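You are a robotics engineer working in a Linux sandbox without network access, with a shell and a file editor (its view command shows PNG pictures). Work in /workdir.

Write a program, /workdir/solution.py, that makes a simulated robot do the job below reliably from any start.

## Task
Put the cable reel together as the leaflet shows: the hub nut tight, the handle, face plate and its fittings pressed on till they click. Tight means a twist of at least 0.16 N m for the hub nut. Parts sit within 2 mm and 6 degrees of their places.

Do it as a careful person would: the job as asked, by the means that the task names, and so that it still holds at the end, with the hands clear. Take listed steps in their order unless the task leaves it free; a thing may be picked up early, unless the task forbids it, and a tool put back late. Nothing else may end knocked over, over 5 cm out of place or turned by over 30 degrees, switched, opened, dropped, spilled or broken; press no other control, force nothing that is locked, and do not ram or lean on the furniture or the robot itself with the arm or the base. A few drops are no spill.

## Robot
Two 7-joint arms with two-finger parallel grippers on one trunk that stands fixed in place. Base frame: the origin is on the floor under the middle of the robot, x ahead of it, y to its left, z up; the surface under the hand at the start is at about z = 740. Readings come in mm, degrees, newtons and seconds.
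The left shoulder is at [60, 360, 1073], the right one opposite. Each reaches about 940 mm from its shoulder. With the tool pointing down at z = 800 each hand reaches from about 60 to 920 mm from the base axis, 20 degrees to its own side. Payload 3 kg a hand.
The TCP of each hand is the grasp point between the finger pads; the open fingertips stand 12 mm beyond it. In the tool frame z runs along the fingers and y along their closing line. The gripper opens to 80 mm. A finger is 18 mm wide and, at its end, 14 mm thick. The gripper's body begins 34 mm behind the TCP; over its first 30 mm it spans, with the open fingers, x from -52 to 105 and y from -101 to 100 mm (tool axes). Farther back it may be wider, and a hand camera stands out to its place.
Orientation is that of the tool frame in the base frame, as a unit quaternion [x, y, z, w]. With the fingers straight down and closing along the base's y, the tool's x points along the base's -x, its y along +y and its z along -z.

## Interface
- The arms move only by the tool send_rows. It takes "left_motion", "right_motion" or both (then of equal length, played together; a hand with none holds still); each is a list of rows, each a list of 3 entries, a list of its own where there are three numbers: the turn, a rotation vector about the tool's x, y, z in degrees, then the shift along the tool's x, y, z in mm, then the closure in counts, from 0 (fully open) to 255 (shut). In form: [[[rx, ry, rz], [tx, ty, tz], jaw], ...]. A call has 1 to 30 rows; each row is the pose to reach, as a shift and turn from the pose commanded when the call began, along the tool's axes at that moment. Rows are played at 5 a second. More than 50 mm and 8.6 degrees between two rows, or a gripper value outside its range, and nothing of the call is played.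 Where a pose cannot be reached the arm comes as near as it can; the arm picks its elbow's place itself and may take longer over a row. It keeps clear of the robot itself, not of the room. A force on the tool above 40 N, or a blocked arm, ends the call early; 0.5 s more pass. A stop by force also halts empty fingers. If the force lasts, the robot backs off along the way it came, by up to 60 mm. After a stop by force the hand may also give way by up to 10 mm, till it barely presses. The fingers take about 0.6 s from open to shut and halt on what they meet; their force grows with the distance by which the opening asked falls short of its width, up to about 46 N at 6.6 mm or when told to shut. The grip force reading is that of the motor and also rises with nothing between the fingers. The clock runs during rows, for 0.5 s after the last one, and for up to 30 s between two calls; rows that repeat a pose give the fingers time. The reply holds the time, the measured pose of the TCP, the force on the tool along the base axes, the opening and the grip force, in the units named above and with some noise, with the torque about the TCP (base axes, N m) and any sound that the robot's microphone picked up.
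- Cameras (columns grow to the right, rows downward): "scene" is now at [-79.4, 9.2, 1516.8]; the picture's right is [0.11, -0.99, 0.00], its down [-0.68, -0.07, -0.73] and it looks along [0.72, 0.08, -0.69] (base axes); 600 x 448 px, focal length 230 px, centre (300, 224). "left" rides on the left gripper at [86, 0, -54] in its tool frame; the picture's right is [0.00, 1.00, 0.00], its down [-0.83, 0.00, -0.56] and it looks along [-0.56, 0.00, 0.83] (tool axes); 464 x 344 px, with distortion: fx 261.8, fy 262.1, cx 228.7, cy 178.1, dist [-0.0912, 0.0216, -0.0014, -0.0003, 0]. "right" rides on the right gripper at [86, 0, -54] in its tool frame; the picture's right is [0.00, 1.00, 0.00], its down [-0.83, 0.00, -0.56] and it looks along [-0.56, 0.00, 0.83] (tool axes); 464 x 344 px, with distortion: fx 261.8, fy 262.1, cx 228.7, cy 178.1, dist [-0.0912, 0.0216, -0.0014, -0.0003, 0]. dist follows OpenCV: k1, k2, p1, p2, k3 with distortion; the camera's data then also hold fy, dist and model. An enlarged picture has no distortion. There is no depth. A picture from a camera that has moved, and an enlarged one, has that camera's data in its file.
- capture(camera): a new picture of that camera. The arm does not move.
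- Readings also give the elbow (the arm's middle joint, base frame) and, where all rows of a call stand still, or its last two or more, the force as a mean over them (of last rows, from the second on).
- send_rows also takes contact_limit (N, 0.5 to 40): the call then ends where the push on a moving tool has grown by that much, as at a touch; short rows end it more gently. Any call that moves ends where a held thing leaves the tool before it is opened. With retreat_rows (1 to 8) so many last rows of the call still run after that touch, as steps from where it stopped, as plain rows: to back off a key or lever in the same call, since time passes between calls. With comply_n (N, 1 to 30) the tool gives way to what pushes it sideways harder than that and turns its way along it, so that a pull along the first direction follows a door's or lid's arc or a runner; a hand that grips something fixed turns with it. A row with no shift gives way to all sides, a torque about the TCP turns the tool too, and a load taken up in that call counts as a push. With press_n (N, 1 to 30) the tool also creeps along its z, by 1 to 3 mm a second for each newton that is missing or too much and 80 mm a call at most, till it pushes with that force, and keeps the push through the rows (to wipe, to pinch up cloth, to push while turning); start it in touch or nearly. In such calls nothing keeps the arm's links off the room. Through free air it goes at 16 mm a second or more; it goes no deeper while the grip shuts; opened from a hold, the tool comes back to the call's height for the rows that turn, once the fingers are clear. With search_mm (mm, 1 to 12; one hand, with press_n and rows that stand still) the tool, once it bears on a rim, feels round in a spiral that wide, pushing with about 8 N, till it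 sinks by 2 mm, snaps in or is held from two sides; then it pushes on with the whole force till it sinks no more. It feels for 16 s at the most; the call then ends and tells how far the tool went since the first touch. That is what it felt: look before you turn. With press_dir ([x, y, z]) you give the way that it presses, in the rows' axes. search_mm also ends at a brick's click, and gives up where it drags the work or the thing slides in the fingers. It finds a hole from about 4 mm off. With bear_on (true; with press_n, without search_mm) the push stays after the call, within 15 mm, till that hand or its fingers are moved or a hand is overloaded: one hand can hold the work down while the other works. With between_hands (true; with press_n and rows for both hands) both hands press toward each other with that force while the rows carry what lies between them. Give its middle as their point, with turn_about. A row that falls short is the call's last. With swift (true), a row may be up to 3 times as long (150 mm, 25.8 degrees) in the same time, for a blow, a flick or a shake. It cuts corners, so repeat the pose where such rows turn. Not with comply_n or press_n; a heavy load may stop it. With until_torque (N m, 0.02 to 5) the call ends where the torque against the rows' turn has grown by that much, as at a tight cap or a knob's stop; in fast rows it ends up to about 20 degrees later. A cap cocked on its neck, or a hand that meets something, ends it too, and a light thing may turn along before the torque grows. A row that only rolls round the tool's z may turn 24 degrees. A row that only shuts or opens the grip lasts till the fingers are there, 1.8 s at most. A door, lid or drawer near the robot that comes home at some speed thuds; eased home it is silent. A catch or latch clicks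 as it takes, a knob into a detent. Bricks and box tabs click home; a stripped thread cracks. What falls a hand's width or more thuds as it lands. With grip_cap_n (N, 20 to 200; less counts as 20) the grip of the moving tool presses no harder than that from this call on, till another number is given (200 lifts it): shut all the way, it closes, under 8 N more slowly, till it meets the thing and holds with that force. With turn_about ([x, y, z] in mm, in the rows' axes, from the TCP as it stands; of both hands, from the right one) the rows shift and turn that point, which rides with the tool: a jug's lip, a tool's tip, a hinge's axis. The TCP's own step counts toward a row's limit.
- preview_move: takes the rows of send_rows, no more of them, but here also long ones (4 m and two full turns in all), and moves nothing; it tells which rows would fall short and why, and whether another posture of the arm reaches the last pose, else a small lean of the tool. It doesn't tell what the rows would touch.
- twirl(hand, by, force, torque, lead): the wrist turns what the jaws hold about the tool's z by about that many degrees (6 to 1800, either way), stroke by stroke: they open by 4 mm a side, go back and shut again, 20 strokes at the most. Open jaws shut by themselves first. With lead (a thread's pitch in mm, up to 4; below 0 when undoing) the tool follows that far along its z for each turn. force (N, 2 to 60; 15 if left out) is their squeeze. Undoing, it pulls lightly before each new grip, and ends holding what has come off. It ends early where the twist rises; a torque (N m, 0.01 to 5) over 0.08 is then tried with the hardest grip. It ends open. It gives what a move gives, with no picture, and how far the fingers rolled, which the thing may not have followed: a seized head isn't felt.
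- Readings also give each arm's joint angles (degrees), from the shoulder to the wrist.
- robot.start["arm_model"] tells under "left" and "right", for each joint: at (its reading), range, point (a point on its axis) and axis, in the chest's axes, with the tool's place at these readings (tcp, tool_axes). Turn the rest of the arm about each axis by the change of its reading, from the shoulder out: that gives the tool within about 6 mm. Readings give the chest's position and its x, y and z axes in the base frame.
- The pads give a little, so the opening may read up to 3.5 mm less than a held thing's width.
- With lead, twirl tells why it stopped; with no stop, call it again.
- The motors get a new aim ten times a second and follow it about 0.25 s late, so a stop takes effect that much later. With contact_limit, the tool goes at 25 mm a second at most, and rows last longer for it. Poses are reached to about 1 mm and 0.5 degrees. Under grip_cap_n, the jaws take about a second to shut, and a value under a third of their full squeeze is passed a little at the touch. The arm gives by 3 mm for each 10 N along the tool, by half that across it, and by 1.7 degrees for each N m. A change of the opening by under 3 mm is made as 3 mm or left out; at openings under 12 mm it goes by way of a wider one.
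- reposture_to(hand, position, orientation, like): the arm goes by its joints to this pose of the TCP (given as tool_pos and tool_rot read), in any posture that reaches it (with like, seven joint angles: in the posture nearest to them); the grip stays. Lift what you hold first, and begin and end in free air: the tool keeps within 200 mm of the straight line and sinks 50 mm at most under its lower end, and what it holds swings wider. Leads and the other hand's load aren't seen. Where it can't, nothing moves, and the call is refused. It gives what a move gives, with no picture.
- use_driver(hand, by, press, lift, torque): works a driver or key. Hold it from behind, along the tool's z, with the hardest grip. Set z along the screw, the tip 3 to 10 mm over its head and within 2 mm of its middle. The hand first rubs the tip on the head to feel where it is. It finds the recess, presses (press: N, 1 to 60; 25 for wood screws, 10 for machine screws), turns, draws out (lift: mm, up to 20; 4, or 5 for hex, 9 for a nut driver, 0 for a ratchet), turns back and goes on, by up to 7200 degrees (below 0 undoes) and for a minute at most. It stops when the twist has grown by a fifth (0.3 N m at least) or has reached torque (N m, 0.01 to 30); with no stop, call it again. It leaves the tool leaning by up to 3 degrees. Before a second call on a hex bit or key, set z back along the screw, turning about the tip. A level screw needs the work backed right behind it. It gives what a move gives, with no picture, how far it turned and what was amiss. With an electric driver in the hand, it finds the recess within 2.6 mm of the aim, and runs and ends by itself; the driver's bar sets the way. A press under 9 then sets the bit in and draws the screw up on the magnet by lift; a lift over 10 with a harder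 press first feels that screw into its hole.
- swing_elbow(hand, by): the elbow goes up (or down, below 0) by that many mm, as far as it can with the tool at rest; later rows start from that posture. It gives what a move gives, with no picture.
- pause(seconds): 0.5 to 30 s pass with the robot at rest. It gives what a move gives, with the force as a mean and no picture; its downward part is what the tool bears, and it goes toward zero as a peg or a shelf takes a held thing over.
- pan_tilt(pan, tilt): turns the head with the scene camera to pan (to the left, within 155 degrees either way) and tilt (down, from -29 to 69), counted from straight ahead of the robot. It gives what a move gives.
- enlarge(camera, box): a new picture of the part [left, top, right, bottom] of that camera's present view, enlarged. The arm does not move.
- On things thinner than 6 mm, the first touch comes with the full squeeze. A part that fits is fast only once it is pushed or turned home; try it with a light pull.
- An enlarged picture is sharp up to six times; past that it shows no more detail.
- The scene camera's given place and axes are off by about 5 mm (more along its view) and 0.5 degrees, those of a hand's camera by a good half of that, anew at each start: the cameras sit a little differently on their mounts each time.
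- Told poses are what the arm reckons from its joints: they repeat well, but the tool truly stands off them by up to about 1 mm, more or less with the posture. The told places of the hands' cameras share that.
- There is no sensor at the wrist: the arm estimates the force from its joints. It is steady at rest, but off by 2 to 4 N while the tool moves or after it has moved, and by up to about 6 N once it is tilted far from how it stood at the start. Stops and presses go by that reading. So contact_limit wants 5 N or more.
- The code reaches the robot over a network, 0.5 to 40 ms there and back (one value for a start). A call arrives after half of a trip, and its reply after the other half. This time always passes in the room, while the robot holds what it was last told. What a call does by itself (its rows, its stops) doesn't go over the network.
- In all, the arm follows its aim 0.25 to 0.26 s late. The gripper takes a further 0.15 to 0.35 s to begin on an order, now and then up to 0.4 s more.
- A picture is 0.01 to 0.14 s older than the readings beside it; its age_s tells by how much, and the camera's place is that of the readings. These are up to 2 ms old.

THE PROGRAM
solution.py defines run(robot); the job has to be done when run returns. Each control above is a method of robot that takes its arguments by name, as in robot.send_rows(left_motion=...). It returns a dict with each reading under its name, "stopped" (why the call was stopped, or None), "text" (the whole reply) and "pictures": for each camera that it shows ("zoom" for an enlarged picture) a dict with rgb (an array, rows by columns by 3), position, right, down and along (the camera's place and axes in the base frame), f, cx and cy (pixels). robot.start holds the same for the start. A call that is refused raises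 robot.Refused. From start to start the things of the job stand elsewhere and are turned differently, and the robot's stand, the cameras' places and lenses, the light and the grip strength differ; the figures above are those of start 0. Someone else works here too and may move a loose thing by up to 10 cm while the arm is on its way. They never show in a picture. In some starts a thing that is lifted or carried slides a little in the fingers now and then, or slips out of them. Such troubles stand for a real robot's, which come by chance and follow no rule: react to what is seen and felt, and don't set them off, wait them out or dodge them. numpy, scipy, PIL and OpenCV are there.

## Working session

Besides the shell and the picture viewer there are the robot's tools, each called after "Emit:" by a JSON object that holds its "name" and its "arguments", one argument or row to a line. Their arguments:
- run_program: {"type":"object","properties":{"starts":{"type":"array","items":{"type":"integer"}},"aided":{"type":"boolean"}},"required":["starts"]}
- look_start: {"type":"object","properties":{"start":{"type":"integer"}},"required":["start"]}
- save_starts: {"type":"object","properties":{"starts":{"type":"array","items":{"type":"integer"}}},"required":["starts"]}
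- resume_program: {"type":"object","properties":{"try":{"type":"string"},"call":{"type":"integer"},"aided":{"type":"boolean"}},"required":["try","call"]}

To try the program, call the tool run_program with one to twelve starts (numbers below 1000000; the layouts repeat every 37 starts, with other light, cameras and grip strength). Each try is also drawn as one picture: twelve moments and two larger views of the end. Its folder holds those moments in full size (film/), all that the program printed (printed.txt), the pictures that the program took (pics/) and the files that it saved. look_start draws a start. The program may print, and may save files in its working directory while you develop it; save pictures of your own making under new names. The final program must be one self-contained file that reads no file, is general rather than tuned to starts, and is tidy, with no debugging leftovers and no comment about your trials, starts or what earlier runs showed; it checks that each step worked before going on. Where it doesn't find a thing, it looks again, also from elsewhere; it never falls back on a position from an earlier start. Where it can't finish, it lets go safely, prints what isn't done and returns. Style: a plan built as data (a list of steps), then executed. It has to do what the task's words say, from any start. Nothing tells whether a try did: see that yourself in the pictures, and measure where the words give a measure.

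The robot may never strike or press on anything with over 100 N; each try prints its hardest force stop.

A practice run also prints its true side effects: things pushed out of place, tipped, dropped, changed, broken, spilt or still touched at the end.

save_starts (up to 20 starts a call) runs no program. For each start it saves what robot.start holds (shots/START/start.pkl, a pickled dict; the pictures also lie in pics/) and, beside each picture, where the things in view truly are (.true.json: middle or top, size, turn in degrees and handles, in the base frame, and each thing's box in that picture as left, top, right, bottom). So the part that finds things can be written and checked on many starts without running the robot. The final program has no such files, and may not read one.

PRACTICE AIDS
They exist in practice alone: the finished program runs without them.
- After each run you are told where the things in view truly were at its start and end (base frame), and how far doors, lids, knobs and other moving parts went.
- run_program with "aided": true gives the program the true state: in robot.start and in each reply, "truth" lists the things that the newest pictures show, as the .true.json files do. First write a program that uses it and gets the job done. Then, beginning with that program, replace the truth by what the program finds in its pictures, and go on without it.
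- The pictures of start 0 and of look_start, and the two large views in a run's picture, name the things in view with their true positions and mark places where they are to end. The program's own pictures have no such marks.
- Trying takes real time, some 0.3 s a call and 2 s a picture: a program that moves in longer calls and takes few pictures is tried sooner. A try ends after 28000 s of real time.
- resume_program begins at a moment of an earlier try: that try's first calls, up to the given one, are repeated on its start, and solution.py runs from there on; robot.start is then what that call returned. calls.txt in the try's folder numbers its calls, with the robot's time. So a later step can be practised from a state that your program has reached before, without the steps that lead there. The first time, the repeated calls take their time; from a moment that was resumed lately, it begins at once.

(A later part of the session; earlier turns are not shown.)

```bash
cd /workdir; cat src/d_vision.py src/e_arm.py
```

```text
# ---------------------------------------------------------------- fitting solids to pictures

def contrast(change):
    """The size of a change of colour, in which light counts for more than hue."""
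    red, green, blue = np.moveaxis(change, -1, 0)
    return np.sqrt((red + green + blue) ** 2 / 18 + (red ** 2 + green ** 2 + blue ** 2) / 6)


class View:
    """An undistorted picture, its camera's pose and the known things that stand in its way."""

    def __init__(self, picture, pose, blockers=(), tint=1.0):
        self.rgb, self.pose, self.blockers, self.tint = picture["rgb"], pose, list(blockers), tint
        self.f, self.centre = picture["f"], np.array([picture["cx"], picture["cy"]]) - 0.5
        self.size = np.array(self.rgb.shape[1::-1])
        self.smooth = cv2.GaussianBlur(self.rgb.astype(np.float32), (0, 0), 0.9)
        grey = self.smooth.mean(2)
        self.grain = float(np.percentile(abs(grey[:, 2:] - grey[:, :-2])[::3, ::3], 40)) + 0.05

    @property
    def eye(self):
        return self.pose[:3, 3]

    def shrunk(self, scale):
        rgb = cv2.resize(self.rgb.astype(np.float32), None, fx=scale, fy=scale, interpolation=cv2.INTER_AREA)
        cx, cy = scale * (self.centre + 0.5)
        view = View({"rgb": rgb, "f": scale * self.f, "cx": cx, "cy": cy}, self.pose, self.blockers, self.tint)
        view.grain = self.grain
        return view

    def project(self, points):
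        local = (np.asarray(points, float) - self.eye) @ self.pose[:3, :3]
        depth = np.maximum(local[..., 2], 1.0)
        return self.centre + self.f * local[..., :2] / depth[..., None], depth

    def sample(self, pixels, image=None):
        pixels = pixels.astype(np.float32)
        return cv2.remap(self.smooth if image is None else image, pixels[..., 0], pixels[..., 1],
                         cv2.INTER_LINEAR, borderMode=cv2.BORDER_REPLICATE)

    def sees(self, points):
        pixels, _ = self.project(points)
        seen = ((pixels > 4) & (pixels < self.size - 5)).all(1)
        for solid, pose in self.blockers:
            back = inverse(pose)
            seen[seen] = ~solid.hides(place(back, points[seen]), place(back, self.eye), margin=0.4)
        return seen

    def outline(self, solid, pose):
        """The solid's visible edge points in its own frame, their pixels and the normals there."""
        eye = place(inverse(pose), self.eye)
        edges = solid.outline(eye)
        edges = edges[self.sees(place(pose, edges[:, :3]))]
        edges = edges[~solid.hides(edges[:, :3], eye)]
        pixels, depth = self.project(place(pose, edges[:, :3]))
        tangents = self.project(place(pose, edges[:, :3] + 0.1 * edges[:, 3:]))[0] - pixels
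        long = np.linalg.norm(tangents, axis=1) > 0.02 * self.f / depth
        return edges[long, :3], pixels[long], unit(tangents[long]) @ np.array([[0.0, 1], [-1, 0]])

    def edges_near(self, pixels, normals, reach):
        """Offsets along the normals, and strengths from 0 to 1, of the picture's edges within reach."""
        steps = np.arange(-reach - 4, reach + 5)
        tangents = normals @ np.array([[0.0, -1], [1, 0]])
        grid = pixels[:, None] + steps[:, None] * normals[:, None]
        colour = np.mean([self.sample(grid + k * tangents[:, None]) for k in (-3, -1.5, 0, 1.5, 3)], 0)
        slope = contrast(colour[:, 2:] - colour[:, :-2])
        before, here, after = slope[:, 2:-4], slope[:, 3:-3], slope[:, 4:-2]
        strength = self.sharpness(slope[:, :-6], before, here, after, slope[:, 6:], colour[:, 4:-4].mean(2))
        offsets = steps[4:-4] + 0.5 * (before - after) / np.minimum(before - 2 * here + after, -1e-6)
        return np.clip(offsets, -reach - 1, reach + 1), strength

    def sharpness(self, far_before, before, here, after, far_after, light):
        """From 0 to 1, how clearly the contrast peaks here, given its values one and three pixels to each side."""
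        clear = np.maximum(here - 0.8 * np.minimum(far_before, far_after), 0) / (2.5 * self.grain + 0.008 * light)
        return np.where((here >= before) & (here > after), np.maximum(clear ** 2 - 0.5, 0) / (clear ** 2 + 2.5), 0)

    def painted(self, paint):
        """The pixels whose colour lies in the given ranges."""
        haze = 16 * (paint[1][0] == 0)      # keeps the grain of dark places from counting as colour
        hsv = cv2.cvtColor(((self.smooth / self.tint + haze) / (255 + haze)).astype(np.float32), cv2.COLOR_RGB2HSV)
        hsv[..., 0] = (hsv[..., 0] + 20) % 360 - 20
        return cv2.inRange(hsv, *np.array(paint, float).T) > 0

    def shows(self, paint, points):
        """Whether a fair share of the points have that colour."""
        return self.sample(self.project(points)[0][None], self.painted(paint).astype(np.float32)).mean() > 0.3


@dataclass
class Fit:
    pose: np.ndarray
    score: float = 0.0      # share of the expected edge points that lie on an edge of the picture
    points: int = 0

    @property
    def evidence(self):
        """How many more points lie on edges than would by chance."""
        return self.points * (self.score - 0.25)


def fit(solid, pose, views, slack, reach, anchor=None, axes=np.eye(4)):
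    """Move the solid until its edges lie on the pictures' edges.

    slack: how far it may lie from the anchor (shifts along the axes, turns about them); reach: first search width.
    """
    anchor = pose if anchor is None else anchor
    spring = np.kron(np.eye(2), axes[:3, :3]) / np.asarray(slack, float)
    stiffness = spring @ spring.T
    scales = [view.f / view.project(place(pose, solid.middle))[1] for view in views]
    result = Fit(pose)
    for share in (1.0, 0.45, 0.2, 0.0):
        found = []
        for view, scale in zip(views, scales):
            points, pixels, normals = view.outline(solid, pose)
            if len(points):
                width = max(share * reach * scale, 2.0)
                offsets, strength = view.edges_near(pixels, normals, int(width) + 1)
                found.append((view, points, normals, (pixels * normals).sum(1)[:, None] + offsets, strength, width))
        if not found:
            return result
        for narrowing in (0.6, 0.5, 0.4, 0.33, 0.27):
            pivot, hits = place(pose, solid.middle), []
            away = np.r_[pivot - place(anchor, solid.middle), turn_between(anchor, pose)]
            matrix, pull = stiffness, -stiffness @ away
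            for view, points, normals, lines, strength, width in found:
                world = place(pose, points)
                pixels, depth = view.project(world)
                gaps, spread = lines - (pixels * normals).sum(1)[:, None], max(narrowing * width, 0.9)
                liking = strength * np.exp(-0.5 * (gaps / spread) ** 2)
                total = liking.sum(1)
                gap, weight = (liking * gaps).sum(1) / (total + 1e-9), total / (total + 0.15) * 0.3 / spread ** 2
                outward = ((pixels - view.centre) * normals).sum(1, keepdims=True)
                by_shift = np.c_[view.f * normals, -outward] / depth[:, None] @ view.pose[:3, :3].T
                rows = np.c_[by_shift, np.radians(np.cross(world - pivot, by_shift))]
                matrix, pull = matrix + rows.T * weight @ rows, pull + rows.T @ (weight * gap)
                tolerance = np.maximum(1.2, 0.22 * view.f / depth)[:, None]
                hits.append((strength * np.exp(-0.5 * (gaps / tolerance) ** 2)).max(1))
            pose = nudged(pose, 1.3 * np.linalg.solve(matrix, pull), pivot)
        hits = np.concatenate(hits)
        result = Fit(pose, float(hits.mean()), len(hits))
    return result


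# ---------------------------------------------------------------- the arms

class Setback(Exception):
    """A step went wrong, and may be tried anew."""


POINTING_DOWN = rot_y(180)
UPPER_ARM, FOREARM, FOREARM_BEND, WRIST_OFFSET, WRIST_TO_TOOL = 326.6, 392.8, 12.1, 88.0, 207.0
EASY_POSTURE = (0, -30, 0, 150, 0, 60, 0)
ROLL_RANGE = (-192.0, 102.0)    # of the last joint, clear of its ends


def tool_pose(position, yaw=0.0, lean=0.0):
    """Fingers down; at yaw 0 the camera is on the robot's side, and a lean above 0 raises it."""
    return shift(*position) @ rot_z(yaw) @ POINTING_DOWN @ rot_y(lean)


def split_turn(pose):
    """A tool's orientation as its swing away from pointing down and its yaw."""
    swing = swung(-UP, pose[:3, 2])
    return turn_between(np.eye(4), swing), heading(-(swing.T @ pose)[:3, 0])


class Hand:
    """One arm with its gripper and camera."""

    def __init__(self, link, side):
        self.link, self.side, self.sign = link, side, 1 if side == "left" else -1
        model = link.robot.start["arm_model"][side]
        self.shoulder = np.array(link.robot.start["chest position"], float) + model["point"][0]
        self.mount, self.tint, self.aim, self.jaw = CAMERA_MOUNT, 1.0, self.pose, 0
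        self.mishaps = []       # poses at which the present step went wrong, and which are shunned

    def reading(self, name):
        return np.array(self.link.readings[f"{self.side}_{name}"], float)

    @property
    def pose(self):
        pose = shift(*self.reading("tool_pos"))
        pose[:3, :3] = Rotation.from_quat(self.reading("tool_rot")).as_matrix()
        return pose

    @property
    def gap(self):
        return float(self.reading("finger_gap"))

    @property
    def force(self):
        return self.reading("force")

    def posture(self, poses):
        """Stretch (mm), forearm twist, wrist bend and roll with the elbow up, for an array of tool poses."""
        fingers, flange = poses[:, :3, 2], poses[:, :3, 3] - WRIST_TO_TOOL * poses[:, :3, 2] - self.shoulder
        offset = unit(flange * (1, 1, 0))
        for _ in range(6):
            wrist = flange - WRIST_OFFSET * offset
            stretch, ahead = np.linalg.norm(wrist, axis=1), unit(wrist * (1, 1, 0))
            corner = (stretch ** 2 + FOREARM ** 2 - UPPER_ARM ** 2) / (2 * stretch * FOREARM)
            pitch = np.arcsin(wrist[:, 2] / stretch) - np.arccos(np.clip(corner, -1, 1)) - np.radians(FOREARM_BEND)
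            forearm = ahead * np.cos(pitch)[:, None] + UP * np.sin(pitch)[:, None]
            hinge = unit(np.cross(forearm, fingers))
            offset = np.cross(fingers, hinge)
        twist = np.degrees(np.arccos(np.clip((hinge * np.cross(UP, ahead)).sum(1), -1, 1)))
        bend = np.degrees(np.arccos(np.clip((forearm * fingers).sum(1), -1, 1)))
        roll = np.degrees(np.arctan2((offset * poses[:, :3, 1]).sum(1), -(offset * poses[:, :3, 0]).sum(1)))
        return stretch, twist, bend, wrap(-self.sign * roll + 45) - 45

    def strain(self, poses):
        """How awkward each tool pose is for this arm: 0 at ease, infinite out of reach."""
        stretch, twist, bend, roll = self.posture(poses)
        spare_roll = np.minimum(roll - ROLL_RANGE[0], ROLL_RANGE[1] - roll)
        cost = ((np.maximum(stretch - 660, 0) / 25) ** 2 + (np.maximum(30 - bend, 0) / 10) ** 2
                + (np.maximum(twist - 70, 0) / 25) ** 2 + (np.maximum(25 - spare_roll, 0) / 20) ** 2
                + 0.3 * (roll / 180) ** 2)
        for mishap in self.mishaps:
            is_near = np.linalg.norm(poses[:, :3, 3] - mishap[:3, 3], axis=1) < 150
            cost += 3 * (is_near & (np.einsum("aij,ij->a", poses[:, :3, :3], mishap[:3, :3]) > 2.9))
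        fine = (stretch > 235) & (stretch < 708) & (bend > 7) & (bend < 150) & (twist < 115) & (spare_roll > 0)
        return np.where(fine, cost, np.inf)

    def line(self, start, end, speed):
        """Poses a row apart from start to end, turning the way that the wrist allows."""
        (swing_a, yaw_a), (swing_b, yaw_b) = split_turn(start), split_turn(end)
        rolls = self.posture(np.array([start, end]))[3]
        if start is self.aim:
            rolls[0] += 360 * round((self.reading("joint angles")[6] - rolls[0]) / 360)
        roll_a, roll_b = self.sign * rolls
        sweep = wrap(heading(end[:3, 3] - self.shoulder) - heading(start[:3, 3] - self.shoulder))
        turn = roll_b - roll_a + sweep + wrap(yaw_b - yaw_a - (roll_b - roll_a + sweep))
        count = int(max(norm(end[:3, 3] - start[:3, 3]) / (speed / 5), (abs(turn) + norm(swing_b - swing_a)) / 7.5)) + 1
        shares = np.arange(1, count + 1) / count
        if count > 1:
            shares = np.r_[0.35 / count, shares[:-1], 1 - 0.35 / count, 1]
        return [shift(*(start[:3, 3] + s * (end[:3, 3] - start[:3, 3]))) @ spin(swing_a + s * (swing_b - swing_a))
                @ rot_z(yaw_a + s * turn) @ POINTING_DOWN for s in shares]

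    def play(self, poses, **options):
        """Send the tool through the poses; returns why it stopped early, if it did."""
        for first in range(0, len(poses), 20):
            back = inverse(self.aim)
            steps = [back @ pose for pose in poses[first:first + 20]]
            rows = [[turn_between(np.eye(4), step).tolist(), step[:3, 3].tolist(), self.jaw] for step in steps]
            reply = self.link.call("send_rows", **{f"{self.side}_motion": rows}, **options)
            self.aim = trued(poses[first + len(steps) - 1])
            if reply["stopped"] or "press_n" in options:
                self.aim = self.pose
            if reply["stopped"]:
                return reply["stopped"]
        return None

    def trust_reading(self, share):
        """Rows count from the commanded pose, which is never told: keep its estimate near the measured one."""
        error = np.r_[self.pose[:3, 3] - self.aim[:3, 3], turn_between(self.aim, self.pose)]
        far = norm(error[:3]) > 1.5 or norm(error[3:]) > 0.8
        self.aim = nudged(self.aim, error * (1.0 if far else share), self.aim[:3, 3])

    def move(self, *poses, speed=220.0, **options):
        """Go through free air, in straight lines."""
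        path = [pose for a, b in zip((self.aim, *poses), poses) for pose in self.line(a, b, speed)]
        stopped = self.play(path + path[-1:], **options)
        self.trust_reading(0.4)
        return stopped

    def settle(self, pose, point=(0, 0, 0), tolerance=0.2, tries=6):
        """Bring a point of the tool to within the tolerance, sideways, of where the pose has it."""
        for _ in range(tries):
            error = place(pose, point) - place(self.pose, point)
            if norm(error[:2]) < tolerance and abs(error[2]) < 0.6 and norm(turn_between(self.pose, pose)) < 0.35:
                return
            self.trust_reading(0.6)
            self.move(pose, speed=40)

    @property
    def upper_arm_twist(self):
        """How far the arm has strayed from holding its elbow up."""
        return abs(self.reading("joint angles")[2])

    def straighten(self, pose):
        """Go to a pose in free air with the elbow up, if it has strayed."""
        if self.upper_arm_twist > 12:
            self.link.call("reposture_to", hand=self.side, position=pose[:3, 3].tolist(), like=list(EASY_POSTURE),
                           orientation=Rotation.from_matrix(pose[:3, :3]).as_quat().tolist())
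            self.aim = self.pose

    def set_jaw(self, gap):
        """The opening to ask for with the next rows."""
        self.jaw = int(np.clip(round(255 * (1 - gap / 80)), 0, 255))

    def open_to(self, gap):
        self.set_jaw(gap)
        return self.play([self.aim] * 3)

    def creep(self, pose, limit):
        """Go slowly to a pose, or until the tool touches something."""
        return self.play(self.line(self.aim, pose, 25), contact_limit=limit)

    def push(self, force, rows=6, **options):
        """Press straight down."""
        return self.play([self.aim] * rows, press_n=force, press_dir=(-self.aim[2, :3]).tolist(), **options)

    def ease(self):
        """End a push, which leaves the commanded pose far under the tool."""
        self.push(4, comply_n=1.5)
        self.aim = shift(z=-2.5) @ self.pose

    def rest(self):
        self.link.call("pause", seconds=0.5)

    def twist(self):
        """The torque on the tool about the upright, as a mean of some readings."""
        readings = []
        for _ in range(4):
            self.rest()
            readings.append(self.reading("moment")[2])
        return np.mean(readings)


class Link:
    """The line to the robot, with the newest readings and counts of the clips heard to take and to come undone."""

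    def __init__(self, robot):
        self.robot, self.readings, self.clicks, self.pops = robot, robot.start, 0, 0

    def call(self, name, **arguments):
        reply = getattr(self.robot, name)(**arguments)
        if "t" in reply:
            self.readings = reply
        heard = " ".join(line for line in reply["text"].splitlines() if line.startswith("heard"))
        self.clicks += heard.count("snap") + heard.count("click")
        self.pops += heard.count("pop")
        return reply

    def enlarge(self, camera, directions):
        """An enlarged picture that holds the given directions (in the camera's frame)."""
        lens = self.robot.start["pictures"][camera]
        size = np.array(lens["rgb"].shape[1::-1], float)
        flat = np.clip(directions[:, :2] / np.maximum(directions[:, 2:], 1.0), -1.4, 1.4)
        squared = (flat ** 2).sum(1, keepdims=True)
        k1, k2 = lens.get("dist", (0, 0))[:2]
        pixels = np.clip((lens["cx"], lens["cy"]) + lens["f"] * flat * (1 + k1 * squared + k2 * squared ** 2), 0, size)
        extent = size * np.clip((np.ptp(pixels, axis=0) / size).max(), 1 / 6, 1)
        corner = np.clip((pixels.min(0) + pixels.max(0) - extent) / 2, 0, size - extent)
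        box = np.minimum(np.r_[corner, corner + extent], np.tile(size, 2))
        return self.zoom(camera, box)

    def zoom(self, camera, box):
        return self.call("enlarge", camera=camera, box=[float(side) for side in box])["pictures"]["zoom"]
```

```bash
cd /workdir; cat src/f_kinds.py src/g_world.py
```

```text
# ---------------------------------------------------------------- what is known of each kind of part

# Ranges of hue (degrees), saturation and brightness.
ORANGE, RED = ((8, 28), (0.7, 1), (0.08, 2)), ((-15, 9), (0.5, 1), (0.08, 2))
YELLOW, BLUE = ((38, 68), (0.55, 1), (0.12, 2)), ((205, 245), (0.2, 1), (0.06, 2))
PALE, GREY, DARK = (((-20, 340), (0, saturation), brightness)
                    for saturation, brightness in ((0.31, (0.17, 2)), (0.2, (0.09, 1)), (0.3, (0, 0.5))))
UPRIGHT, ON_SIDE, ON_EDGE, UPSIDE_DOWN = np.eye(4), rot_y(90), rot_x(90), rot_y(180)
ALL_ROUND = [rot_z(angle) for angle in range(0, 360, 15)]
X_AXIS, Y_AXIS, Z_AXIS = np.eye(3)


@dataclass
class Pinch:
    """A place at which a part can be taken between the fingers."""
    point: tuple
    axis: np.ndarray
    width: float
    floor: float = 0.0      # height of the part's own surface under the fingertips
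    price: float = 0.0      # of a hold that is less sure than others


@dataclass
class Mark:
    """What tells a round part's lower end: there an inner ring is lower in some tone than an outer one."""
    inner: tuple            # radii
    outer: tuple
    tone: object            # of colours
    facing: float           # least cosine between the end's axis and a line of sight that shows it


BLIND_HOLE = Mark((0.8, 1.6, 2.4), (4.5, 5.2), lambda rgb: rgb.mean(1) + 1.5, 0.25)
BARE_COLLAR = Mark((6.5, 7.5), (12, 13), lambda rgb: (rgb[:, 2] + 4) / (rgb[:, 0] + 4), 0.7)


def opening_for(width):
    return np.maximum(width + 8, 14)


@dataclass(eq=False)
class Kind:
    name: str
    solid: Solid
    paint: tuple
    pinches: list
    count: int = 1
    stances: tuple = ((UPRIGHT, 0),)        # how it can rest, each with the turn after which it looks much the same
    symmetries: list = field(default_factory=lambda: [np.eye(4)])
    lookalikes: list = field(default_factory=list)      # changes of pose that hardly show from afar
    twists: tuple = ()                      # turns about its upright that it may have made unnoticed
    proof: float = 0.38                     # least score at which a close look counts as having found it
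    mark: Mark = None

    @property
    def is_round(self):
        return len(self.symmetries) >= len(ALL_ROUND)

    def slopes(self, rest):
        """Tilts at which it can be let go over the board, and falls level into a way of resting."""
        tipping = np.degrees(np.arctan2(2 * self.solid.high[0], self.solid.high[2]))
        limit = 0.75 * (tipping if abs(rest[2, 2]) > 0.5 else 90 - tipping) * self.is_round
        return [slope for slope in (0, -10, 10, -25, 25) if abs(slope) <= limit]

    def at_rest(self, turn, position):
        """The pose with that orientation whose middle lies over the position, and lowest point level with it."""
        offsets = (self.solid.creases[:, :3] - self.solid.middle) @ turn[:3, :3].T
        return shift(*position) @ shift(z=-offsets[:, 2].min()) @ moved_to(turn, 0) @ shift(*-self.solid.middle)

    def stance_of(self, pose):
        """The nearest way of resting, as the direction in the part that is up, and the angle to it."""
        ups = [(symmetry @ stance.T)[:3, 2] for stance, _ in self.stances for symmetry in self.symmetries]
        up = max(ups, key=lambda direction: direction @ pose[2, :3])
        return up, angle_between(up, pose[2, :3])

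    def tidied(self, pose):
        """The same placing, told so that the part is most nearly upright, and a round one's y level."""
        if self.is_round:
            pose = pose @ rot_z(heading(-pose[2, :2]))
        return max((pose @ symmetry for symmetry in self.symmetries), key=lambda other: round(other[2, 2], 6))

    def grasps(self):
        """Tool poses in the part's frame, with the width held and a price for a poor hold."""
        found = []
        for (stance, _), pinch in itertools.product(self.stances, self.pinches):
            rest = self.at_rest(stance, (0, 0, 0))
            point, axis = place(rest, pinch.point), rest[:3, :3] @ pinch.axis
            for side, lean, lift in itertools.product(SIDES, range(-50, 60, 10), (0, 1.5, 3)):
                dip = PAD_HALF * (np.cos(np.radians(lean)) + abs(np.sin(np.radians(lean))))
                height = max(point[2], pinch.floor + 1.2 + dip) + lift
                if abs(axis[2]) < 0.1:
                    tool = tool_pose((*point[:2], height), heading(axis) + 90 * side, lean) @ shift(z=-PAD_CENTRE)
                    grasp = inverse(rest) @ tool
                    points = np.vstack([finger_points(opening_for(pinch.width)), BODY_POINTS])
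                    if self.solid.depth(place(grasp, points)).max() < -0.7:
                        found.append((grasp, pinch.width, pinch.price + 0.4 * lift))
        return [np.array(column) for column in zip(*found)]

    def fitting_prices(self):
        """For each grasp, the price of fitting the part with it: fingers and camera should look along its upright."""
        grasps, _, holds = self.grasps
        fingers_off, sight_off = (np.degrees(np.arccos(abs(poses[:, 2, 2]).clip(0, 1))) for poses in (grasps, grasps @ CAMERA_MOUNT))
        return holds + (fingers_off / 15) ** 2 + (np.maximum(sight_off - 45, 0) / 6) ** 2


def turned_over(solid):
    return shift(*solid.middle) @ UPSIDE_DOWN @ shift(*-solid.middle)


def wall_pinches(radius, width, height, angles):
    return [Pinch(radius * compass(angle) + height * UP, compass(angle), width) for angle in angles]


def plug_kind(name, solid, paint, count, heights, proof):
    pinches = [Pinch((0, 0, z), Y_AXIS, 2 * solid.high[0], price=abs(z - heights[0]) / 8) for z in heights]
    pinches.append(Pinch(solid.middle, Z_AXIS, solid.high[2], price=1))
    return Kind(name, solid, paint, pinches, count, ((UPRIGHT, 0), (ON_SIDE, 180), (UPSIDE_DOWN, None)),
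                ALL_ROUND, [turned_over(solid)], proof=proof, mark=BLIND_HOLE)


EVERY_TURN = [rot_z(angle) for angle in range(3, 360, 3)]
SOME_TWISTS = tuple(side * angle for angle in range(3, 19, 3) for side in SIDES)
REEL_SHELL = Kind("reel shell", SHELL, DARK, wall_pinches(91.5, 5, 44, range(30, 345, 15)),
                  lookalikes=EVERY_TURN, twists=SOME_TWISTS)
FACE_PLATE = Kind("face plate", PLATE, ORANGE, [Pinch((0, 0, 21), axis, 58.5, 16.9) for axis in (X_AXIS, Y_AXIS)],
                  lookalikes=EVERY_TURN, twists=SOME_TWISTS)
WINDING_DRUM = Kind("winding drum", DRUM, ORANGE, wall_pinches(56, 4, 28.5, [0]), symmetries=ALL_ROUND)
CARRYING_HANDLE = Kind("carrying handle", HANDLE, DARK,
                       [Pinch((0, -17.15, 9), Y_AXIS, 15.7)] + [Pinch((s * 45, 1, 9), X_AXIS, 16, price=3) for s in SIDES],
                       stances=((UPRIGHT, 360),))
SOCKET_MODULE = Kind("socket module", SOCKET, PALE, [Pinch((0, 0, 21), axis, 58.9, 15) for axis in (X_AXIS, Y_AXIS)],
                     stances=((UPRIGHT, 360),))
NYLON_WASHER = Kind("nylon washer", WASHER, PALE, [Pinch((0, 0, 4), Y_AXIS, 36), Pinch((6, 0, 4), Y_AXIS, 36, price=6)], 2,
                    symmetries=ALL_ROUND + [turn @ turned_over(WASHER) for turn in ALL_ROUND])
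HUB_NUT = Kind("hub nut", NUT, BLUE,
               [Pinch((0, 0, 11), Y_AXIS, 31.2), Pinch((0, 0, 8), Z_AXIS, 14.25), Pinch((5, 0, 11), Y_AXIS, 31.2, price=8)],
               stances=((UPRIGHT, 0), (ON_SIDE, 180), (UPSIDE_DOWN, None)), symmetries=ALL_ROUND, twists=(-12, 12),
               proof=0.33, mark=BARE_COLLAR,
               lookalikes=[over @ rot_z(angle) for over in (UPRIGHT, turned_over(NUT)) for angle in (0, 12, 24)][1:])
LEAD_GUIDE = Kind("lead guide", GUIDE, GREY, [Pinch((0, 0, 34.7), X_AXIS, 17), Pinch((0, 0, 25), Y_AXIS, 38, price=1)],
                  stances=((UPRIGHT, 180), (ON_SIDE, 180), (ON_EDGE, 180)),
                  symmetries=[turn @ over for turn in (UPRIGHT, rot_z(180)) for over in (UPRIGHT, turned_over(GUIDE))])
RESET_CAP = plug_kind("reset cap", CAP, RED, 1, [5.5, 9], 0.38)
PILOT_LENS = plug_kind("pilot lens", CAP, YELLOW, 1, [5.5, 9], 0.38)
WINDING_PEG = plug_kind("winding peg", PEG, DARK, 3, [16, 12, 8, 20], 0.5)
KINDS = [REEL_SHELL, FACE_PLATE, WINDING_DRUM, CARRYING_HANDLE, SOCKET_MODULE, HUB_NUT, NYLON_WASHER,
         RESET_CAP, PILOT_LENS, LEAD_GUIDE, WINDING_PEG]


# ---------------------------------------------------------------- the bench and what lies on it

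TABLE, BOARD_TOP = 740.0, 749.5


@dataclass(eq=False)
class Part:
    kind: Kind
    placing: np.ndarray     # in the frame of its host or holder, else of the base
    host: "Part" = None
    holder: Hand = None
    is_sure: bool = False   # whether the way it lies is known well enough to take it

    @property
    def frame(self):
        carrier = self.host or self.holder
        return np.eye(4) if carrier is None else carrier.pose

    @property
    def pose(self):
        return self.frame @ self.placing

    @property
    def middle(self):
        return place(self.pose, self.kind.solid.middle)

    @property
    def root(self):
        return self if self.host is None else self.host.root

    def seen_at(self, pose):
        """Take this as its pose; what it is joined to goes along, except that the face plate turns by itself."""
        root = self.root
        if self.kind is FACE_PLATE and self.host:
            self.placing = self.placing @ rot_z(heading((inverse(self.pose) @ pose)[:3, 0]))
        root.placing = trued(inverse(root.frame) @ pose @ inverse(self.pose) @ root.pose)

    def hand_over(self, host=None, holder=None):
        """Let another part or a hand carry it from now on, or nothing."""
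        pose, self.host, self.holder = self.pose, host, holder
        self.placing = inverse(self.frame) @ pose


class Relief:
    """A map of heights around the board. What lies beyond the board's surroundings counts as taken."""

    CELL, CORNER, SHAPE = 1.5, np.array([-390.0, -690.0]), (540, 920)

    def __init__(self, board, parts):
        self.board, self.back, self.widened = board, inverse(board), {}
        x, y = np.meshgrid(*(c + self.CELL * np.arange(n) for c, n in zip(self.CORNER, self.SHAPE)), indexing="ij", sparse=True)
        behind, beside = x - BOARD_HALF[0], abs(y) - BOARD_HALF[1]
        heights = np.select([behind > 90, behind > 45, (beside > 100) & (y < 0), (abs(x) < BOARD_HALF[0]) & (beside < 0)],
                            [TABLE + 270, TABLE + 120, TABLE + 50, BOARD_TOP], TABLE).astype(np.float32)
        for part in parts:
            points = place(part.pose, part.kind.solid.skin)
            np.maximum.at(heights.reshape(-1), self.cells(points), points[:, 2].astype(np.float32))
        self.heights = cv2.morphologyEx(heights, cv2.MORPH_CLOSE, np.ones((3, 3), np.uint8))

    def cells(self, points):
        local = (points[..., :2] @ self.back[:2, :2].T + (self.back[:2, 3] - self.CORNER)) / self.CELL + 0.5
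        index = np.clip(local.astype(int), 0, np.array(self.SHAPE) - 1)
        return index[..., 0] * self.SHAPE[1] + index[..., 1]

    def height(self, points, margin=0.0):
        """The greatest height within the margin of each point."""
        if margin not in self.widened:
            size = 2 * round(margin / self.CELL) + 1
            self.widened[margin] = cv2.dilate(self.heights, cv2.getStructuringElement(cv2.MORPH_ELLIPSE, (size, size)))
        return self.widened[margin].reshape(-1)[self.cells(points)]

    def distances(self):
        return self.CELL * cv2.distanceTransform((self.heights < BOARD_TOP + 2).astype(np.uint8), cv2.DIST_L2, 5)

    def room(self, points):
        """How far each point lies, sideways, from the nearest thing."""
        return self.distances.reshape(-1)[self.cells(points)]

    def intrusion(self, points, margin):
        """How far each set of points reaches down into things; below zero it is clear."""
        return (self.height(points, margin) - points[..., 2]).max(-1)


class Bench:
    """The board and the parts, as last seen."""

    def __init__(self):
        self.board, self.parts, self.last_seen = None, [], {}

    def loose(self, kind):
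        return [part for part in self.parts if part.kind is kind and part.host is None]

    def missing(self):
        return [kind for kind in KINDS for _ in range(kind.count - sum(part.kind is kind for part in self.parts))]

    def the(self, kind):
        return next(part for part in self.parts if part.kind is kind)

    def lose(self, part):
        """Strike off a part that isn't where it was."""
        self.last_seen[part.kind] = part.middle
        self.parts.remove(part)

    def held_by(self, hand):
        return next((part for part in self.parts if part.holder is hand), None)

    def others(self, *parts):
        return [other for other in self.parts if other not in parts]

    def joined_to(self, part):
        return [other for other in self.parts if other.root is part.root]

    def is_on_reel(self, part):
        """Whether a loose part lies in, on or against the reel."""
        return norm((part.middle - self.the(REEL_SHELL).pose[:3, 3])[:2]) < 88 + part.kind.solid.high[0]

    def riders(self, part):
        """The fittings that help to tell how the face plate is turned; none for any other part."""
        return [other for other in self.parts if other.host is part and part.kind is FACE_PLATE]

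    def shape(self, part):
        return Group(part.kind.solid, [(rider.kind.solid, rider.placing) for rider in self.riders(part)])

    def relief(self, *without):
        return Relief(self.board, [other for other in self.others(*without) if other.holder is None])

    def blockers(self, *without):
        return [(other.kind.solid, other.pose) for other in self.others(*without)]

    def overhang(self, points):
        """How far points lie beyond the board's edges, along its x and y."""
        return abs(place(inverse(self.board), points)[..., :2]) - BOARD_HALF

    def has_room_for(self, part, pose):
        """Whether a part can lie at a pose without being sunk in the bench or in another part."""
        points = place(pose, part.kind.solid.skin[:400])
        depths = [solid.depth(place(inverse(other), points)) for solid, other in self.blockers(part)]
        return np.max(depths + [np.where(self.overhang(points).max(1) < -5, BOARD_TOP, TABLE) - points[:, 2]]) < 4.5

    def settled(self, kind, pose, limit):
        """The pose laid flat on the board or the table, if it is within a limit (degrees) of that."""
        up, angle = kind.stance_of(pose)
        middle, turn = place(pose, kind.solid.middle), swung(pose[:3, :3] @ up, UP) @ pose
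        level = BOARD_TOP if self.overhang(middle).max() < 0 else TABLE
        flat = kind.at_rest(turn, (*middle[:2], level))
        return flat if angle < limit and norm(place(flat, kind.solid.middle) - middle) < 0.5 * limit else pose
```

```bash
cd /workdir; cat src/h_search.py src/j_mover.py
```

```text
# ---------------------------------------------------------------- searching pictures for parts

DIRECTIONS = 8      # of edges, told apart in a search
# Slack of a part on a level, of one that may lean, and of one that is seen from two sides.
FLAT, FREE, LOOSE = (3, 3, 0.3, 0.1, 0.1, 6), (3, 3, 1.5, 8, 8, 8), (4, 4, 4, 12, 12, 12)


@dataclass
class Lie:
    """How a part that is searched for may lie."""
    ceiling: float              # of its lowest point
    slack: tuple = None         # of its fit, if that is the same everywhere
    may_tilt: bool = False


ON_BENCH, ON_THINGS, ANYHOW = Lie(BOARD_TOP + 3), Lie(BOARD_TOP + 95, LOOSE), Lie(BOARD_TOP + 95, LOOSE, may_tilt=True)


@functools.cache
def template(solid, direction):
    """Edge points, with their tangents, that show from a direction; in no order."""
    eye = solid.middle + 350 * unit(direction)
    edges = np.random.default_rng(0).permutation(solid.outline(eye))[:max(int(9 * solid.radius), 200)]
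    return edges[~solid.hides(edges[:, :3], eye)]


def stitched(pictures, pose, blockers):
    """One view out of enlarged pictures that were taken from the same place."""
    f = max(picture["f"] for picture in pictures)
    corners = np.array([(corner * np.array(p["rgb"].shape[1::-1]) - (p["cx"], p["cy"])) * f / p["f"]
                        for p in pictures for corner in (0, 1)])
    centre, size = -corners.min(0), np.ptp(corners, axis=0).astype(int)
    total = 0
    for picture in pictures:
        scale, (height, width) = f / picture["f"], picture["rgb"].shape[:2]
        warp = np.c_[scale * np.eye(2), centre - 0.5 - scale * (np.array([picture["cx"], picture["cy"]]) - 0.5)]
        weight = np.outer(*(np.minimum(np.bartlett(length) + 0.002, 0.4) for length in (height, width)))[..., None]
        tile = (np.dstack([picture["rgb"], np.ones((height, width))]) * weight).astype(np.float32)
        total = total + cv2.warpAffine(tile, warp, size, flags=cv2.INTER_CUBIC)
    rgb = np.clip(total[..., :3] / np.maximum(total[..., 3:], 1e-9), 0, 255)
    return View({"rgb": rgb, "f": f, "cx": centre[0], "cy": centre[1]}, pose, blockers)


def board_in(view):
    """Where, in a view from afar, a grey mat of the board's size is bordered on all sides by wood."""
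    step, band = 4.0, 22.0
    xs, ys = np.arange(100, 1300, step), np.arange(-900, 1000, step)
    pixels = view.project(lattice(xs, ys, [BOARD_TOP]))[0].reshape(len(xs), len(ys), 2)
    red, green, blue = np.moveaxis(np.log(view.sample(pixels) + 8), 2, 0)
    greyness = np.clip(blue - red - np.maximum(2 * green - red - blue, 0), -0.9, 0.3)
    spans = [np.arange(-half - 120, half + 121, step) for half in BOARD_HALF]
    grid, found = lattice(*spans, [0]).reshape(len(spans[0]), -1, 3), []
    for yaw in np.arange(-15, 15.1, 1.5):
        local, sides = place(rot_z(-yaw), grid), []
        for axis, sign in itertools.product((0, 1), SIDES):
            beyond = sign * local[..., axis] - BOARD_HALF[axis] + MAT_INSET
            strip = (abs(beyond) < band) & (abs(local[..., 1 - axis]) < BOARD_HALF[1 - axis] - band)
            inner, outer = strip & (beyond < 0), strip & (beyond >= 0)
            sides.append(cv2.filter2D(greyness, -1, inner / inner.sum() - outer / outer.sum()))
        scores = np.mean(np.sqrt(np.maximum(sides, 0)), 0) ** 2
        row, column = np.unravel_index(scores.argmax(), scores.shape)
        found.append(Fit(shift(xs[row], ys[column], BOARD_TOP) @ rot_z(yaw), float(scores.max())))
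    return max(found, key=lambda result: result.score)


def tint_of(view, board):
    """The colour cast of a view, from the board's grey mat."""
    points = place(board, lattice(*(np.arange(20 - half, half - 20, 10) for half in BOARD_HALF), [0]))
    colours = view.sample(view.project(points[view.sees(points)])[0][None])[0] + 1
    return np.median(colours / colours.mean(1, keepdims=True), 0) if len(colours) > 100 else np.ones(3, np.float32)


def board_near(pose, views):
    """The board's pose, from the edges of its mat and its rim."""
    rough = fit(BOARD, pose, views, (15, 15, 0.01, 0.01, 0.01, 2), 16).pose
    seeds = [rough @ shift(x, y) for x in (-5, 0, 5) for y in (-5, 0, 5)]
    return max((fit(BOARD, seed, views, (5, 5, 0.01, 0.01, 0.01, 0.5), 3) for seed in seeds), key=lambda result: result.score)


class Scan:
    """A view with maps of its edges by direction, to try many poses of a part on at little cost."""

    def __init__(self, source, distance=None):
        self.source = copy.copy(source)
        self.view = view = source if distance is None else source.shrunk(min(1.6 * distance / source.f, 1))
        self.covered = np.zeros(view.rgb.shape[:2], bool)
        dx, dy = (cv2.Sobel(view.smooth, -1, *order, ksize=5, scale=1 / 64) for order in ((1, 0), (0, 1)))
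        normals = [compass(180 * k / DIRECTIONS)[:2].astype(np.float32) for k in range(DIRECTIONS)]
        slopes, light, maps = [contrast(x * dx + y * dy) for x, y in normals], view.smooth.mean(2), []
        for k, (normal, slope) in enumerate(zip(normals, slopes)):
            profile = [cv2.warpAffine(slope, np.c_[np.eye(2), step * normal], view.size, borderMode=cv2.BORDER_REPLICATE)
                       for step in (-3, -1, 0, 1, 3)]
            sharp = (view.sharpness(*profile, light) * (slope > 2.2 * slopes[k - DIRECTIONS // 2])).astype(np.float32)
            maps.append(np.max([weight * cv2.dilate(sharp, cv2.getStructuringElement(cv2.MORPH_ELLIPSE, (size, size)))
                                for size, weight in ((3, 1.0), (5, 0.8), (7, 0.45))], 0))
        self.maps, self.own_blockers = np.array(maps), source.blockers
        if distance is None:
            for solid, pose in view.blockers:
                self.cover(solid, pose)

    def allow_for(self, things, keep_surfaces):
        """Let known things stand in the way; unless something may lie on them, leave out all that shows of them."""
        self.source.blockers = self.own_blockers + things
        for solid, pose in () if keep_surfaces else things:
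            self.cover(solid, pose)

    def cover(self, solid, pose):
        """Leave out what shows of a known thing."""
        mask = np.zeros(self.covered.shape, np.uint8)
        pixels, depth = self.view.project(place(pose, solid.skin))
        mask.reshape(-1)[self.index(pixels)] = 1
        size = 2 * int(solid.step * self.view.f / max(depth.min(), 40) + 1.5) + 1
        self.covered |= cv2.dilate(mask, cv2.getStructuringElement(cv2.MORPH_ELLIPSE, (size, size))) > 0
        self.maps[:, self.covered] = 0.25

    def index(self, pixels):
        whole = np.clip((pixels + 0.5).astype(int), 0, self.view.size - 1)
        return whole[..., 1] * self.view.size[0] + whole[..., 0]

    def indices(self, middles, offsets):
        """Pixel indices of the offsets from each of the middles."""
        turn, (width, height) = self.view.pose[:3, :3], self.view.size
        a, b = ((middles - self.view.eye) @ turn).astype(np.float32), (offsets @ turn).astype(np.float32)
        scale = np.float32(self.view.f) / (a[:, 2, None] + b[:, 2])
        columns, rows = (((a[:, k, None] + b[:, k]) * scale + np.float32(self.view.centre[k] + 0.5)).astype(np.int32) for k in (0, 1))
        return np.clip(rows, 0, height - 1) * width + np.clip(columns, 0, width - 1)

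    def scores(self, solid, turn, middles, count, paint=None):
        """How well the picture's edges, and its colours if given, agree with the solid at each of the middles."""
        middle, turn = middles.mean(0), turn[:3, :3]
        edges = template(solid, tuple(np.round(4 * unit(self.view.eye - middle) @ turn)))
        offsets, tangents = (edges[:count, :3] - solid.middle) @ turn.T, edges[:count, 3:] @ turn.T
        along_x, along_y = (self.view.project(middle + offsets + tangents)[0] - self.view.project(middle + offsets)[0]).T
        layers = np.round(np.arctan2(along_x, -along_y) * DIRECTIONS / np.pi).astype(int) % DIRECTIONS
        scores = np.ones(len(middles))
        if paint is not None:
            scores = np.clip(2.2 * paint.take(self.indices(middles, (solid.core - solid.middle) @ turn.T)).mean(1) - 0.9, 0, 1)
        live = scores > 0.3
        scores[live] *= self.maps.take(self.indices(middles[live], offsets) + layers * self.covered.size).mean(1)
        return scores * live

    def likely(self, kind, spots, paint):
        """Which spots have the part's colour and some edge within its reach."""
        pixels, depth = self.view.project(spots)
        wanted = ((pixels > 8) & (pixels < self.view.size - 8)).all(1) & (depth > 40)
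        for mask in (paint, self.maps.max(0) > 0.6):
            distance = cv2.distanceTransform((~mask).astype(np.uint8), cv2.DIST_L2, 3)
            wanted &= distance.take(self.index(pixels)) < (0.6 * kind.solid.radius + 5) * self.view.f / depth
        return spots[wanted]

    def candidates(self, kind, bench, relief, spots, lie):
        """Likely poses of a part that rests over one of the spots, each as score, pose and this scan."""
        paint, solid, found = self.view.painted(kind.paint) & ~self.covered, kind.solid, []
        spots = self.likely(kind, np.c_[spots[:, :2], np.minimum(relief.height(spots), lie.ceiling) + solid.middle[2]], paint)
        patches = np.unique(spots[:, :2] // 90, axis=0, return_inverse=True)[1]
        for patch in (spots[patches == number] for number in np.unique(patches)):
            for turn, middles, odds in resting_places(kind, bench, relief, patch, lie):
                scores = odds * self.scores(solid, turn, middles, 56, paint)
                found += [(scores[k], shift(*middles[k]) @ turn @ shift(*-solid.middle), self)
                          for k in peaks(scores, middles, solid.radius if kind.is_round else 9, 3)]
        return found


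def peaks(scores, places, distance, most):
    """Indices of the best scores at places that lie apart."""
    scores, chosen = scores.copy(), []
    while len(chosen) < most and len(scores) and scores.max() > 0.2:
        chosen.append(int(scores.argmax()))
        scores[np.linalg.norm(places - places[chosen[-1]], axis=1) < distance] = 0
    return chosen


def resting_places(kind, bench, relief, spots, lie):
    """Each way in which a part can rest over some spots, also leaning on the board's edge: turn, middles, odds."""
    solid = kind.solid
    hull, step = solid.creases[::len(solid.creases) // 60 + 1, :3] - solid.middle, np.degrees(3.6 / solid.radius)
    turns = [(rot_z(yaw) @ stance, 1.0 if number == 0 or kind.count > 2 else 0.9)
             for number, (stance, period) in enumerate(kind.stances) if period is not None
             for yaw in np.linspace(0, period, int(period / step) + 1, endpoint=False)]
    is_even, tilted = min(relief.room(spots).min(), -bench.overhang(spots).max()) > solid.radius, []
    if lie.may_tilt and not is_even:
        hull = np.vstack([hull, solid.skin[:int(2 * solid.radius)] - solid.middle])
        pace, most = (2 * step, 35 + step) if len(turns) < 25 else (3 * step, 27)
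        tilts = [tilt for tilt in pace * lattice(range(-9, 10), range(-9, 10), [0]) if 0 < norm(tilt) < most]
        tilted = [(spin(tilt) @ turn, 0.9 * odds) for tilt in tilts for turn, odds in turns]

    def dropped(turn, places):
        offsets = hull @ turn[:3, :3].T
        return (relief.height(places[:, None] + offsets * (0.9, 0.9, 1)) - offsets[:, 2]).max(1), -offsets[:, 2].min()

    for turn, odds in turns + tilted:
        height, rise = dropped(turn, spots[:1] if is_even else spots)
        height = height + np.zeros(len(spots))
        below = height - rise < lie.ceiling
        if below.any():
            yield turn, np.c_[spots[:, :2], height][below], odds
    lean = np.degrees(np.arcsin(min((BOARD_TOP - TABLE) / solid.radius, 0.7)))
    for axis in range(2) if lean > 15 else ():
        edge = spots[abs(bench.overhang(spots)[:, axis] - 2) < 0.5 * solid.radius]
        if len(edge):
            outward = bench.board[:3, axis] * np.sign((edge[0] - bench.board[:3, 3]) @ bench.board[:3, axis])
            for (turn, odds), angle in itertools.product(turns, (0.8 * lean, 1.3 * lean)):
                turn = spin(angle * np.cross(UP, outward)) @ turn
                height, rise = dropped(turn, edge)
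                touches = abs(height - rise - TABLE - 2.1) < 2
                if touches.any():
                    yield turn, np.c_[edge[:, :2], height - 1][touches], odds


def slack_of(kind, pose, bench):
    near_edge = bench.overhang(place(pose, kind.solid.middle)).max() > -0.3 * kind.solid.radius
    return FREE if near_edge or kind.stance_of(pose)[1] > 3 else FLAT


def best_fit(kind, pose, views, slack, reach, scan=None):
    """The best fit among a pose and those that look like it; a scan helps to pick from many."""
    first = fit(kind.solid, pose, views, slack, reach)
    others = [first.pose @ change for change in kind.lookalikes]
    if scan is not None and len(others) > 5:
        others.sort(key=lambda other: -scan.scores(kind.solid, other, place(other, [kind.solid.middle]), 900)[0])
    fits = [first] + [fit(kind.solid, other, views, slack, 0.6 * reach) for other in others[:5]]
    return max(fits, key=lambda result: result.score)


def search(kind, scans, bench, relief, spots, lie, views=None):
    """The best fit of a part that rests over one of the spots; in the views, or else in one scan."""
    guesses = [guess for scan in scans for guess in scan.candidates(kind, bench, relief, spots, lie)]
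    if not guesses:
        return Fit(np.eye(4))
    scores, poses = (np.array([guess[k] for guess in guesses]) for k in (0, 1))
    radius, middles, found = kind.solid.radius, poses[:, :3, :3] @ kind.solid.middle + poses[:, :3, 3], []
    traits = np.c_[middles, radius * poses[:, :3, 2], radius * poses[:, :3, 0] * (not kind.is_round)]
    for peak in peaks(scores, middles, 1.1 * radius, 4):
        nearby = (np.linalg.norm(middles - middles[peak], axis=1) < 0.6 * radius) & (scores > 0.7 * scores.max())
        for k in peaks(scores * nearby, traits, min(0.3 * radius, 10), 4):
            score, pose, scan = guesses[k]
            result = best_fit(kind, pose, views or [scan.source], lie.slack or slack_of(kind, pose, bench), 3, scan)
            found.append(Fit(result.pose, 0.75 * result.score + 0.25 * score, result.points))
    return max(found, key=lambda result: result.score)


def search_freely(kind, scans, guess):
    """The best fit of a part near a pose, however it leans, in scans from two sides; the smaller it is, the more it may."""
    solid, paints = kind.solid, [scan.view.painted(kind.paint) for scan in scans]
    spans = (12, 12, np.clip(solid.radius // 3, 8, 16))
    middles = place(guess, solid.middle) + lattice(*(np.arange(-half, half + 1, 2) for half in spans))
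    widest, scores, poses = np.radians(min(3600 / solid.radius, 180)), [], []
    for number, height in enumerate(np.linspace(np.cos(widest), 1, 260)):
        tilt = spin(np.degrees(np.arccos(height)) * compass(137.5 * number))
        for yaw in [0] if kind.is_round else np.arange(-2, 3) * 300 / solid.radius:
            turn = tilt @ rot_z(yaw) @ moved_to(guess, 0)
            agreement = np.sqrt(np.prod([scan.scores(solid, turn, middles, 56, paint) for scan, paint in zip(scans, paints)], 0))
            scores.append(agreement.max())
            poses.append(shift(*middles[agreement.argmax()]) @ turn @ shift(*-solid.middle))
    fits = [best_fit(kind, poses[k], [scan.source for scan in scans], LOOSE, 3)
            for k in peaks(np.array(scores), np.array(poses)[:, :3, 2], widest / 8, 4)]
    return max(fits, key=lambda result: result.score, default=Fit(np.eye(4)))


def righted(kind, pose, views):
    """The pose, turned over if the mark of the part's lower end shows at the other one."""
    votes, mark = 0.0, kind.mark
    for view, side in itertools.product(views if mark else (), SIDES):
        end = pose @ shift(z=max(side, 0) * kind.solid.high[2])
        facing = side * end[:3, 2] @ unit(view.eye - end[:3, 3])
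        rings = [place(end, [radius * compass(angle) for radius in radii for angle in range(0, 360, 20)])
                 for radii in (mark.inner, mark.outer)]
        if facing > mark.facing and view.sees(rings[0]).mean() > 0.7:
            inner, outer = (mark.tone(view.sample(view.project(points)[0][None])[0]) for points in rings)
            votes += side * facing * np.clip(np.log(np.percentile(outer, 35) / np.median(inner)) - 0.25, -0.25, 0.4)
    return pose @ turned_over(kind.solid) if votes > 0.03 else pose


def spots_on(bench, kind):
    """Places on the board and on the table around it, whose front edge leaves room for small parts only."""
    step, front = 2.5 if kind.solid.radius < 40 else 3.5, 24 if kind.solid.radius < 25 else 0
    lows, highs = BOARD_HALF + (front, 75), BOARD_HALF + (35, 75)
    return place(bench.board, lattice(*(np.arange(-low, high, step) for low, high in zip(lows, highs)), [0]))


# ---------------------------------------------------------------- moving about the bench

PARKING = np.array([400.0, 480.0, 1050.0])      # of the left hand; the right one's lies opposite
SAFE_HEIGHT = BOARD_TOP + 110                   # of an empty hand, over any part wherever it has been put


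class Mover:
    """Takes the hands about, one at a time, and notices when a load is lost."""

    def __init__(self, link, bench):
        self.bench, self.hands = bench, [Hand(link, side) for side in ("left", "right")]
        self.planner, self.active, self.widths = Planner(bench, self.hands), None, {}

    def park(self, hand):
        spot = tool_pose(PARKING * (1, hand.sign, 1), -40 * hand.sign)
        if norm(hand.pose[:3, 3] - spot[:3, 3]) > 10:
            hand.move(shift(z=max(BOARD_TOP + 170 - hand.aim[2, 3], 0)) @ hand.aim, spot)
        hand.straighten(spot)

    def use(self, hand):
        if self.active not in (None, hand):
            self.park(self.active)
        self.active = hand

    def travel(self, hand, target, gap=None):
        """Go to a pose over whatever lies between, opening or closing the empty fingers on the way."""
        self.use(hand)
        start, is_far = hand.aim, norm((target - hand.aim)[:2, 3]) > 70
        level = self.planner.clearance(hand, start, target, gap or hand.gap) + 8
        if is_far and not self.bench.held_by(hand):
            level = max(level, SAFE_HEIGHT)
        rise, descent = (shift(z=max(level - pose[2, 3], 0)) @ pose for pose in (start, target))
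        if rise[2, 3] > start[2, 3] + 0.5:
            self.go(hand, rise, 150)
        if gap is not None:
            hand.set_jaw(gap)
        self.go(hand, descent, 220 if is_far else 140)
        if descent[2, 3] > target[2, 3] + 0.5:
            self.go(hand, target, 100)

    def go(self, hand, pose, speed):
        """Go straight through free air, and make sure of getting there with the load."""
        for _ in range(2):
            stopped = hand.move(pose, speed=speed)
            self.check_load(hand)
            if stopped:
                raise Setback(f"the {hand.side} hand was stopped: {stopped}")
            if norm((hand.pose - pose)[:3, 3]) < 4 and norm(turn_between(hand.pose, pose)) < 3:
                return
            if norm(hand.force) > 12:
                break
        raise Setback(f"the {hand.side} hand falls short of its aim")

    def lift(self, hand, height, speed=80):
        self.go(hand, shift(z=height) @ hand.aim, speed)

    def grip(self, hand, part, width):
        """Shut the fingers on a part; they centre it between them."""
        stopped = hand.open_to(0)
        found = self.widths[hand] = hand.gap
        if stopped or not max(width - 4.5, 0.5 * width) < found < width + 2.5:
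            hand.open_to(max(opening_for(width), min(found + 6, 80)))
            part.is_sure = False
            raise Setback(f"the fingers shut at {found:.1f} mm on the {part.kind.name}, not at {width:.1f} mm")

    def release(self, hand, part, host=None):
        hand.open_to(opening_for(self.widths[hand] + 1))
        part.hand_over(host=host)

    def check_load(self, hand):
        part = self.bench.held_by(hand)
        if part and hand.gap < 0.55 * self.widths[hand]:
            part.hand_over()
            self.bench.lose(part)
            raise Setback(f"the {part.kind.name} slipped out of the fingers")
```

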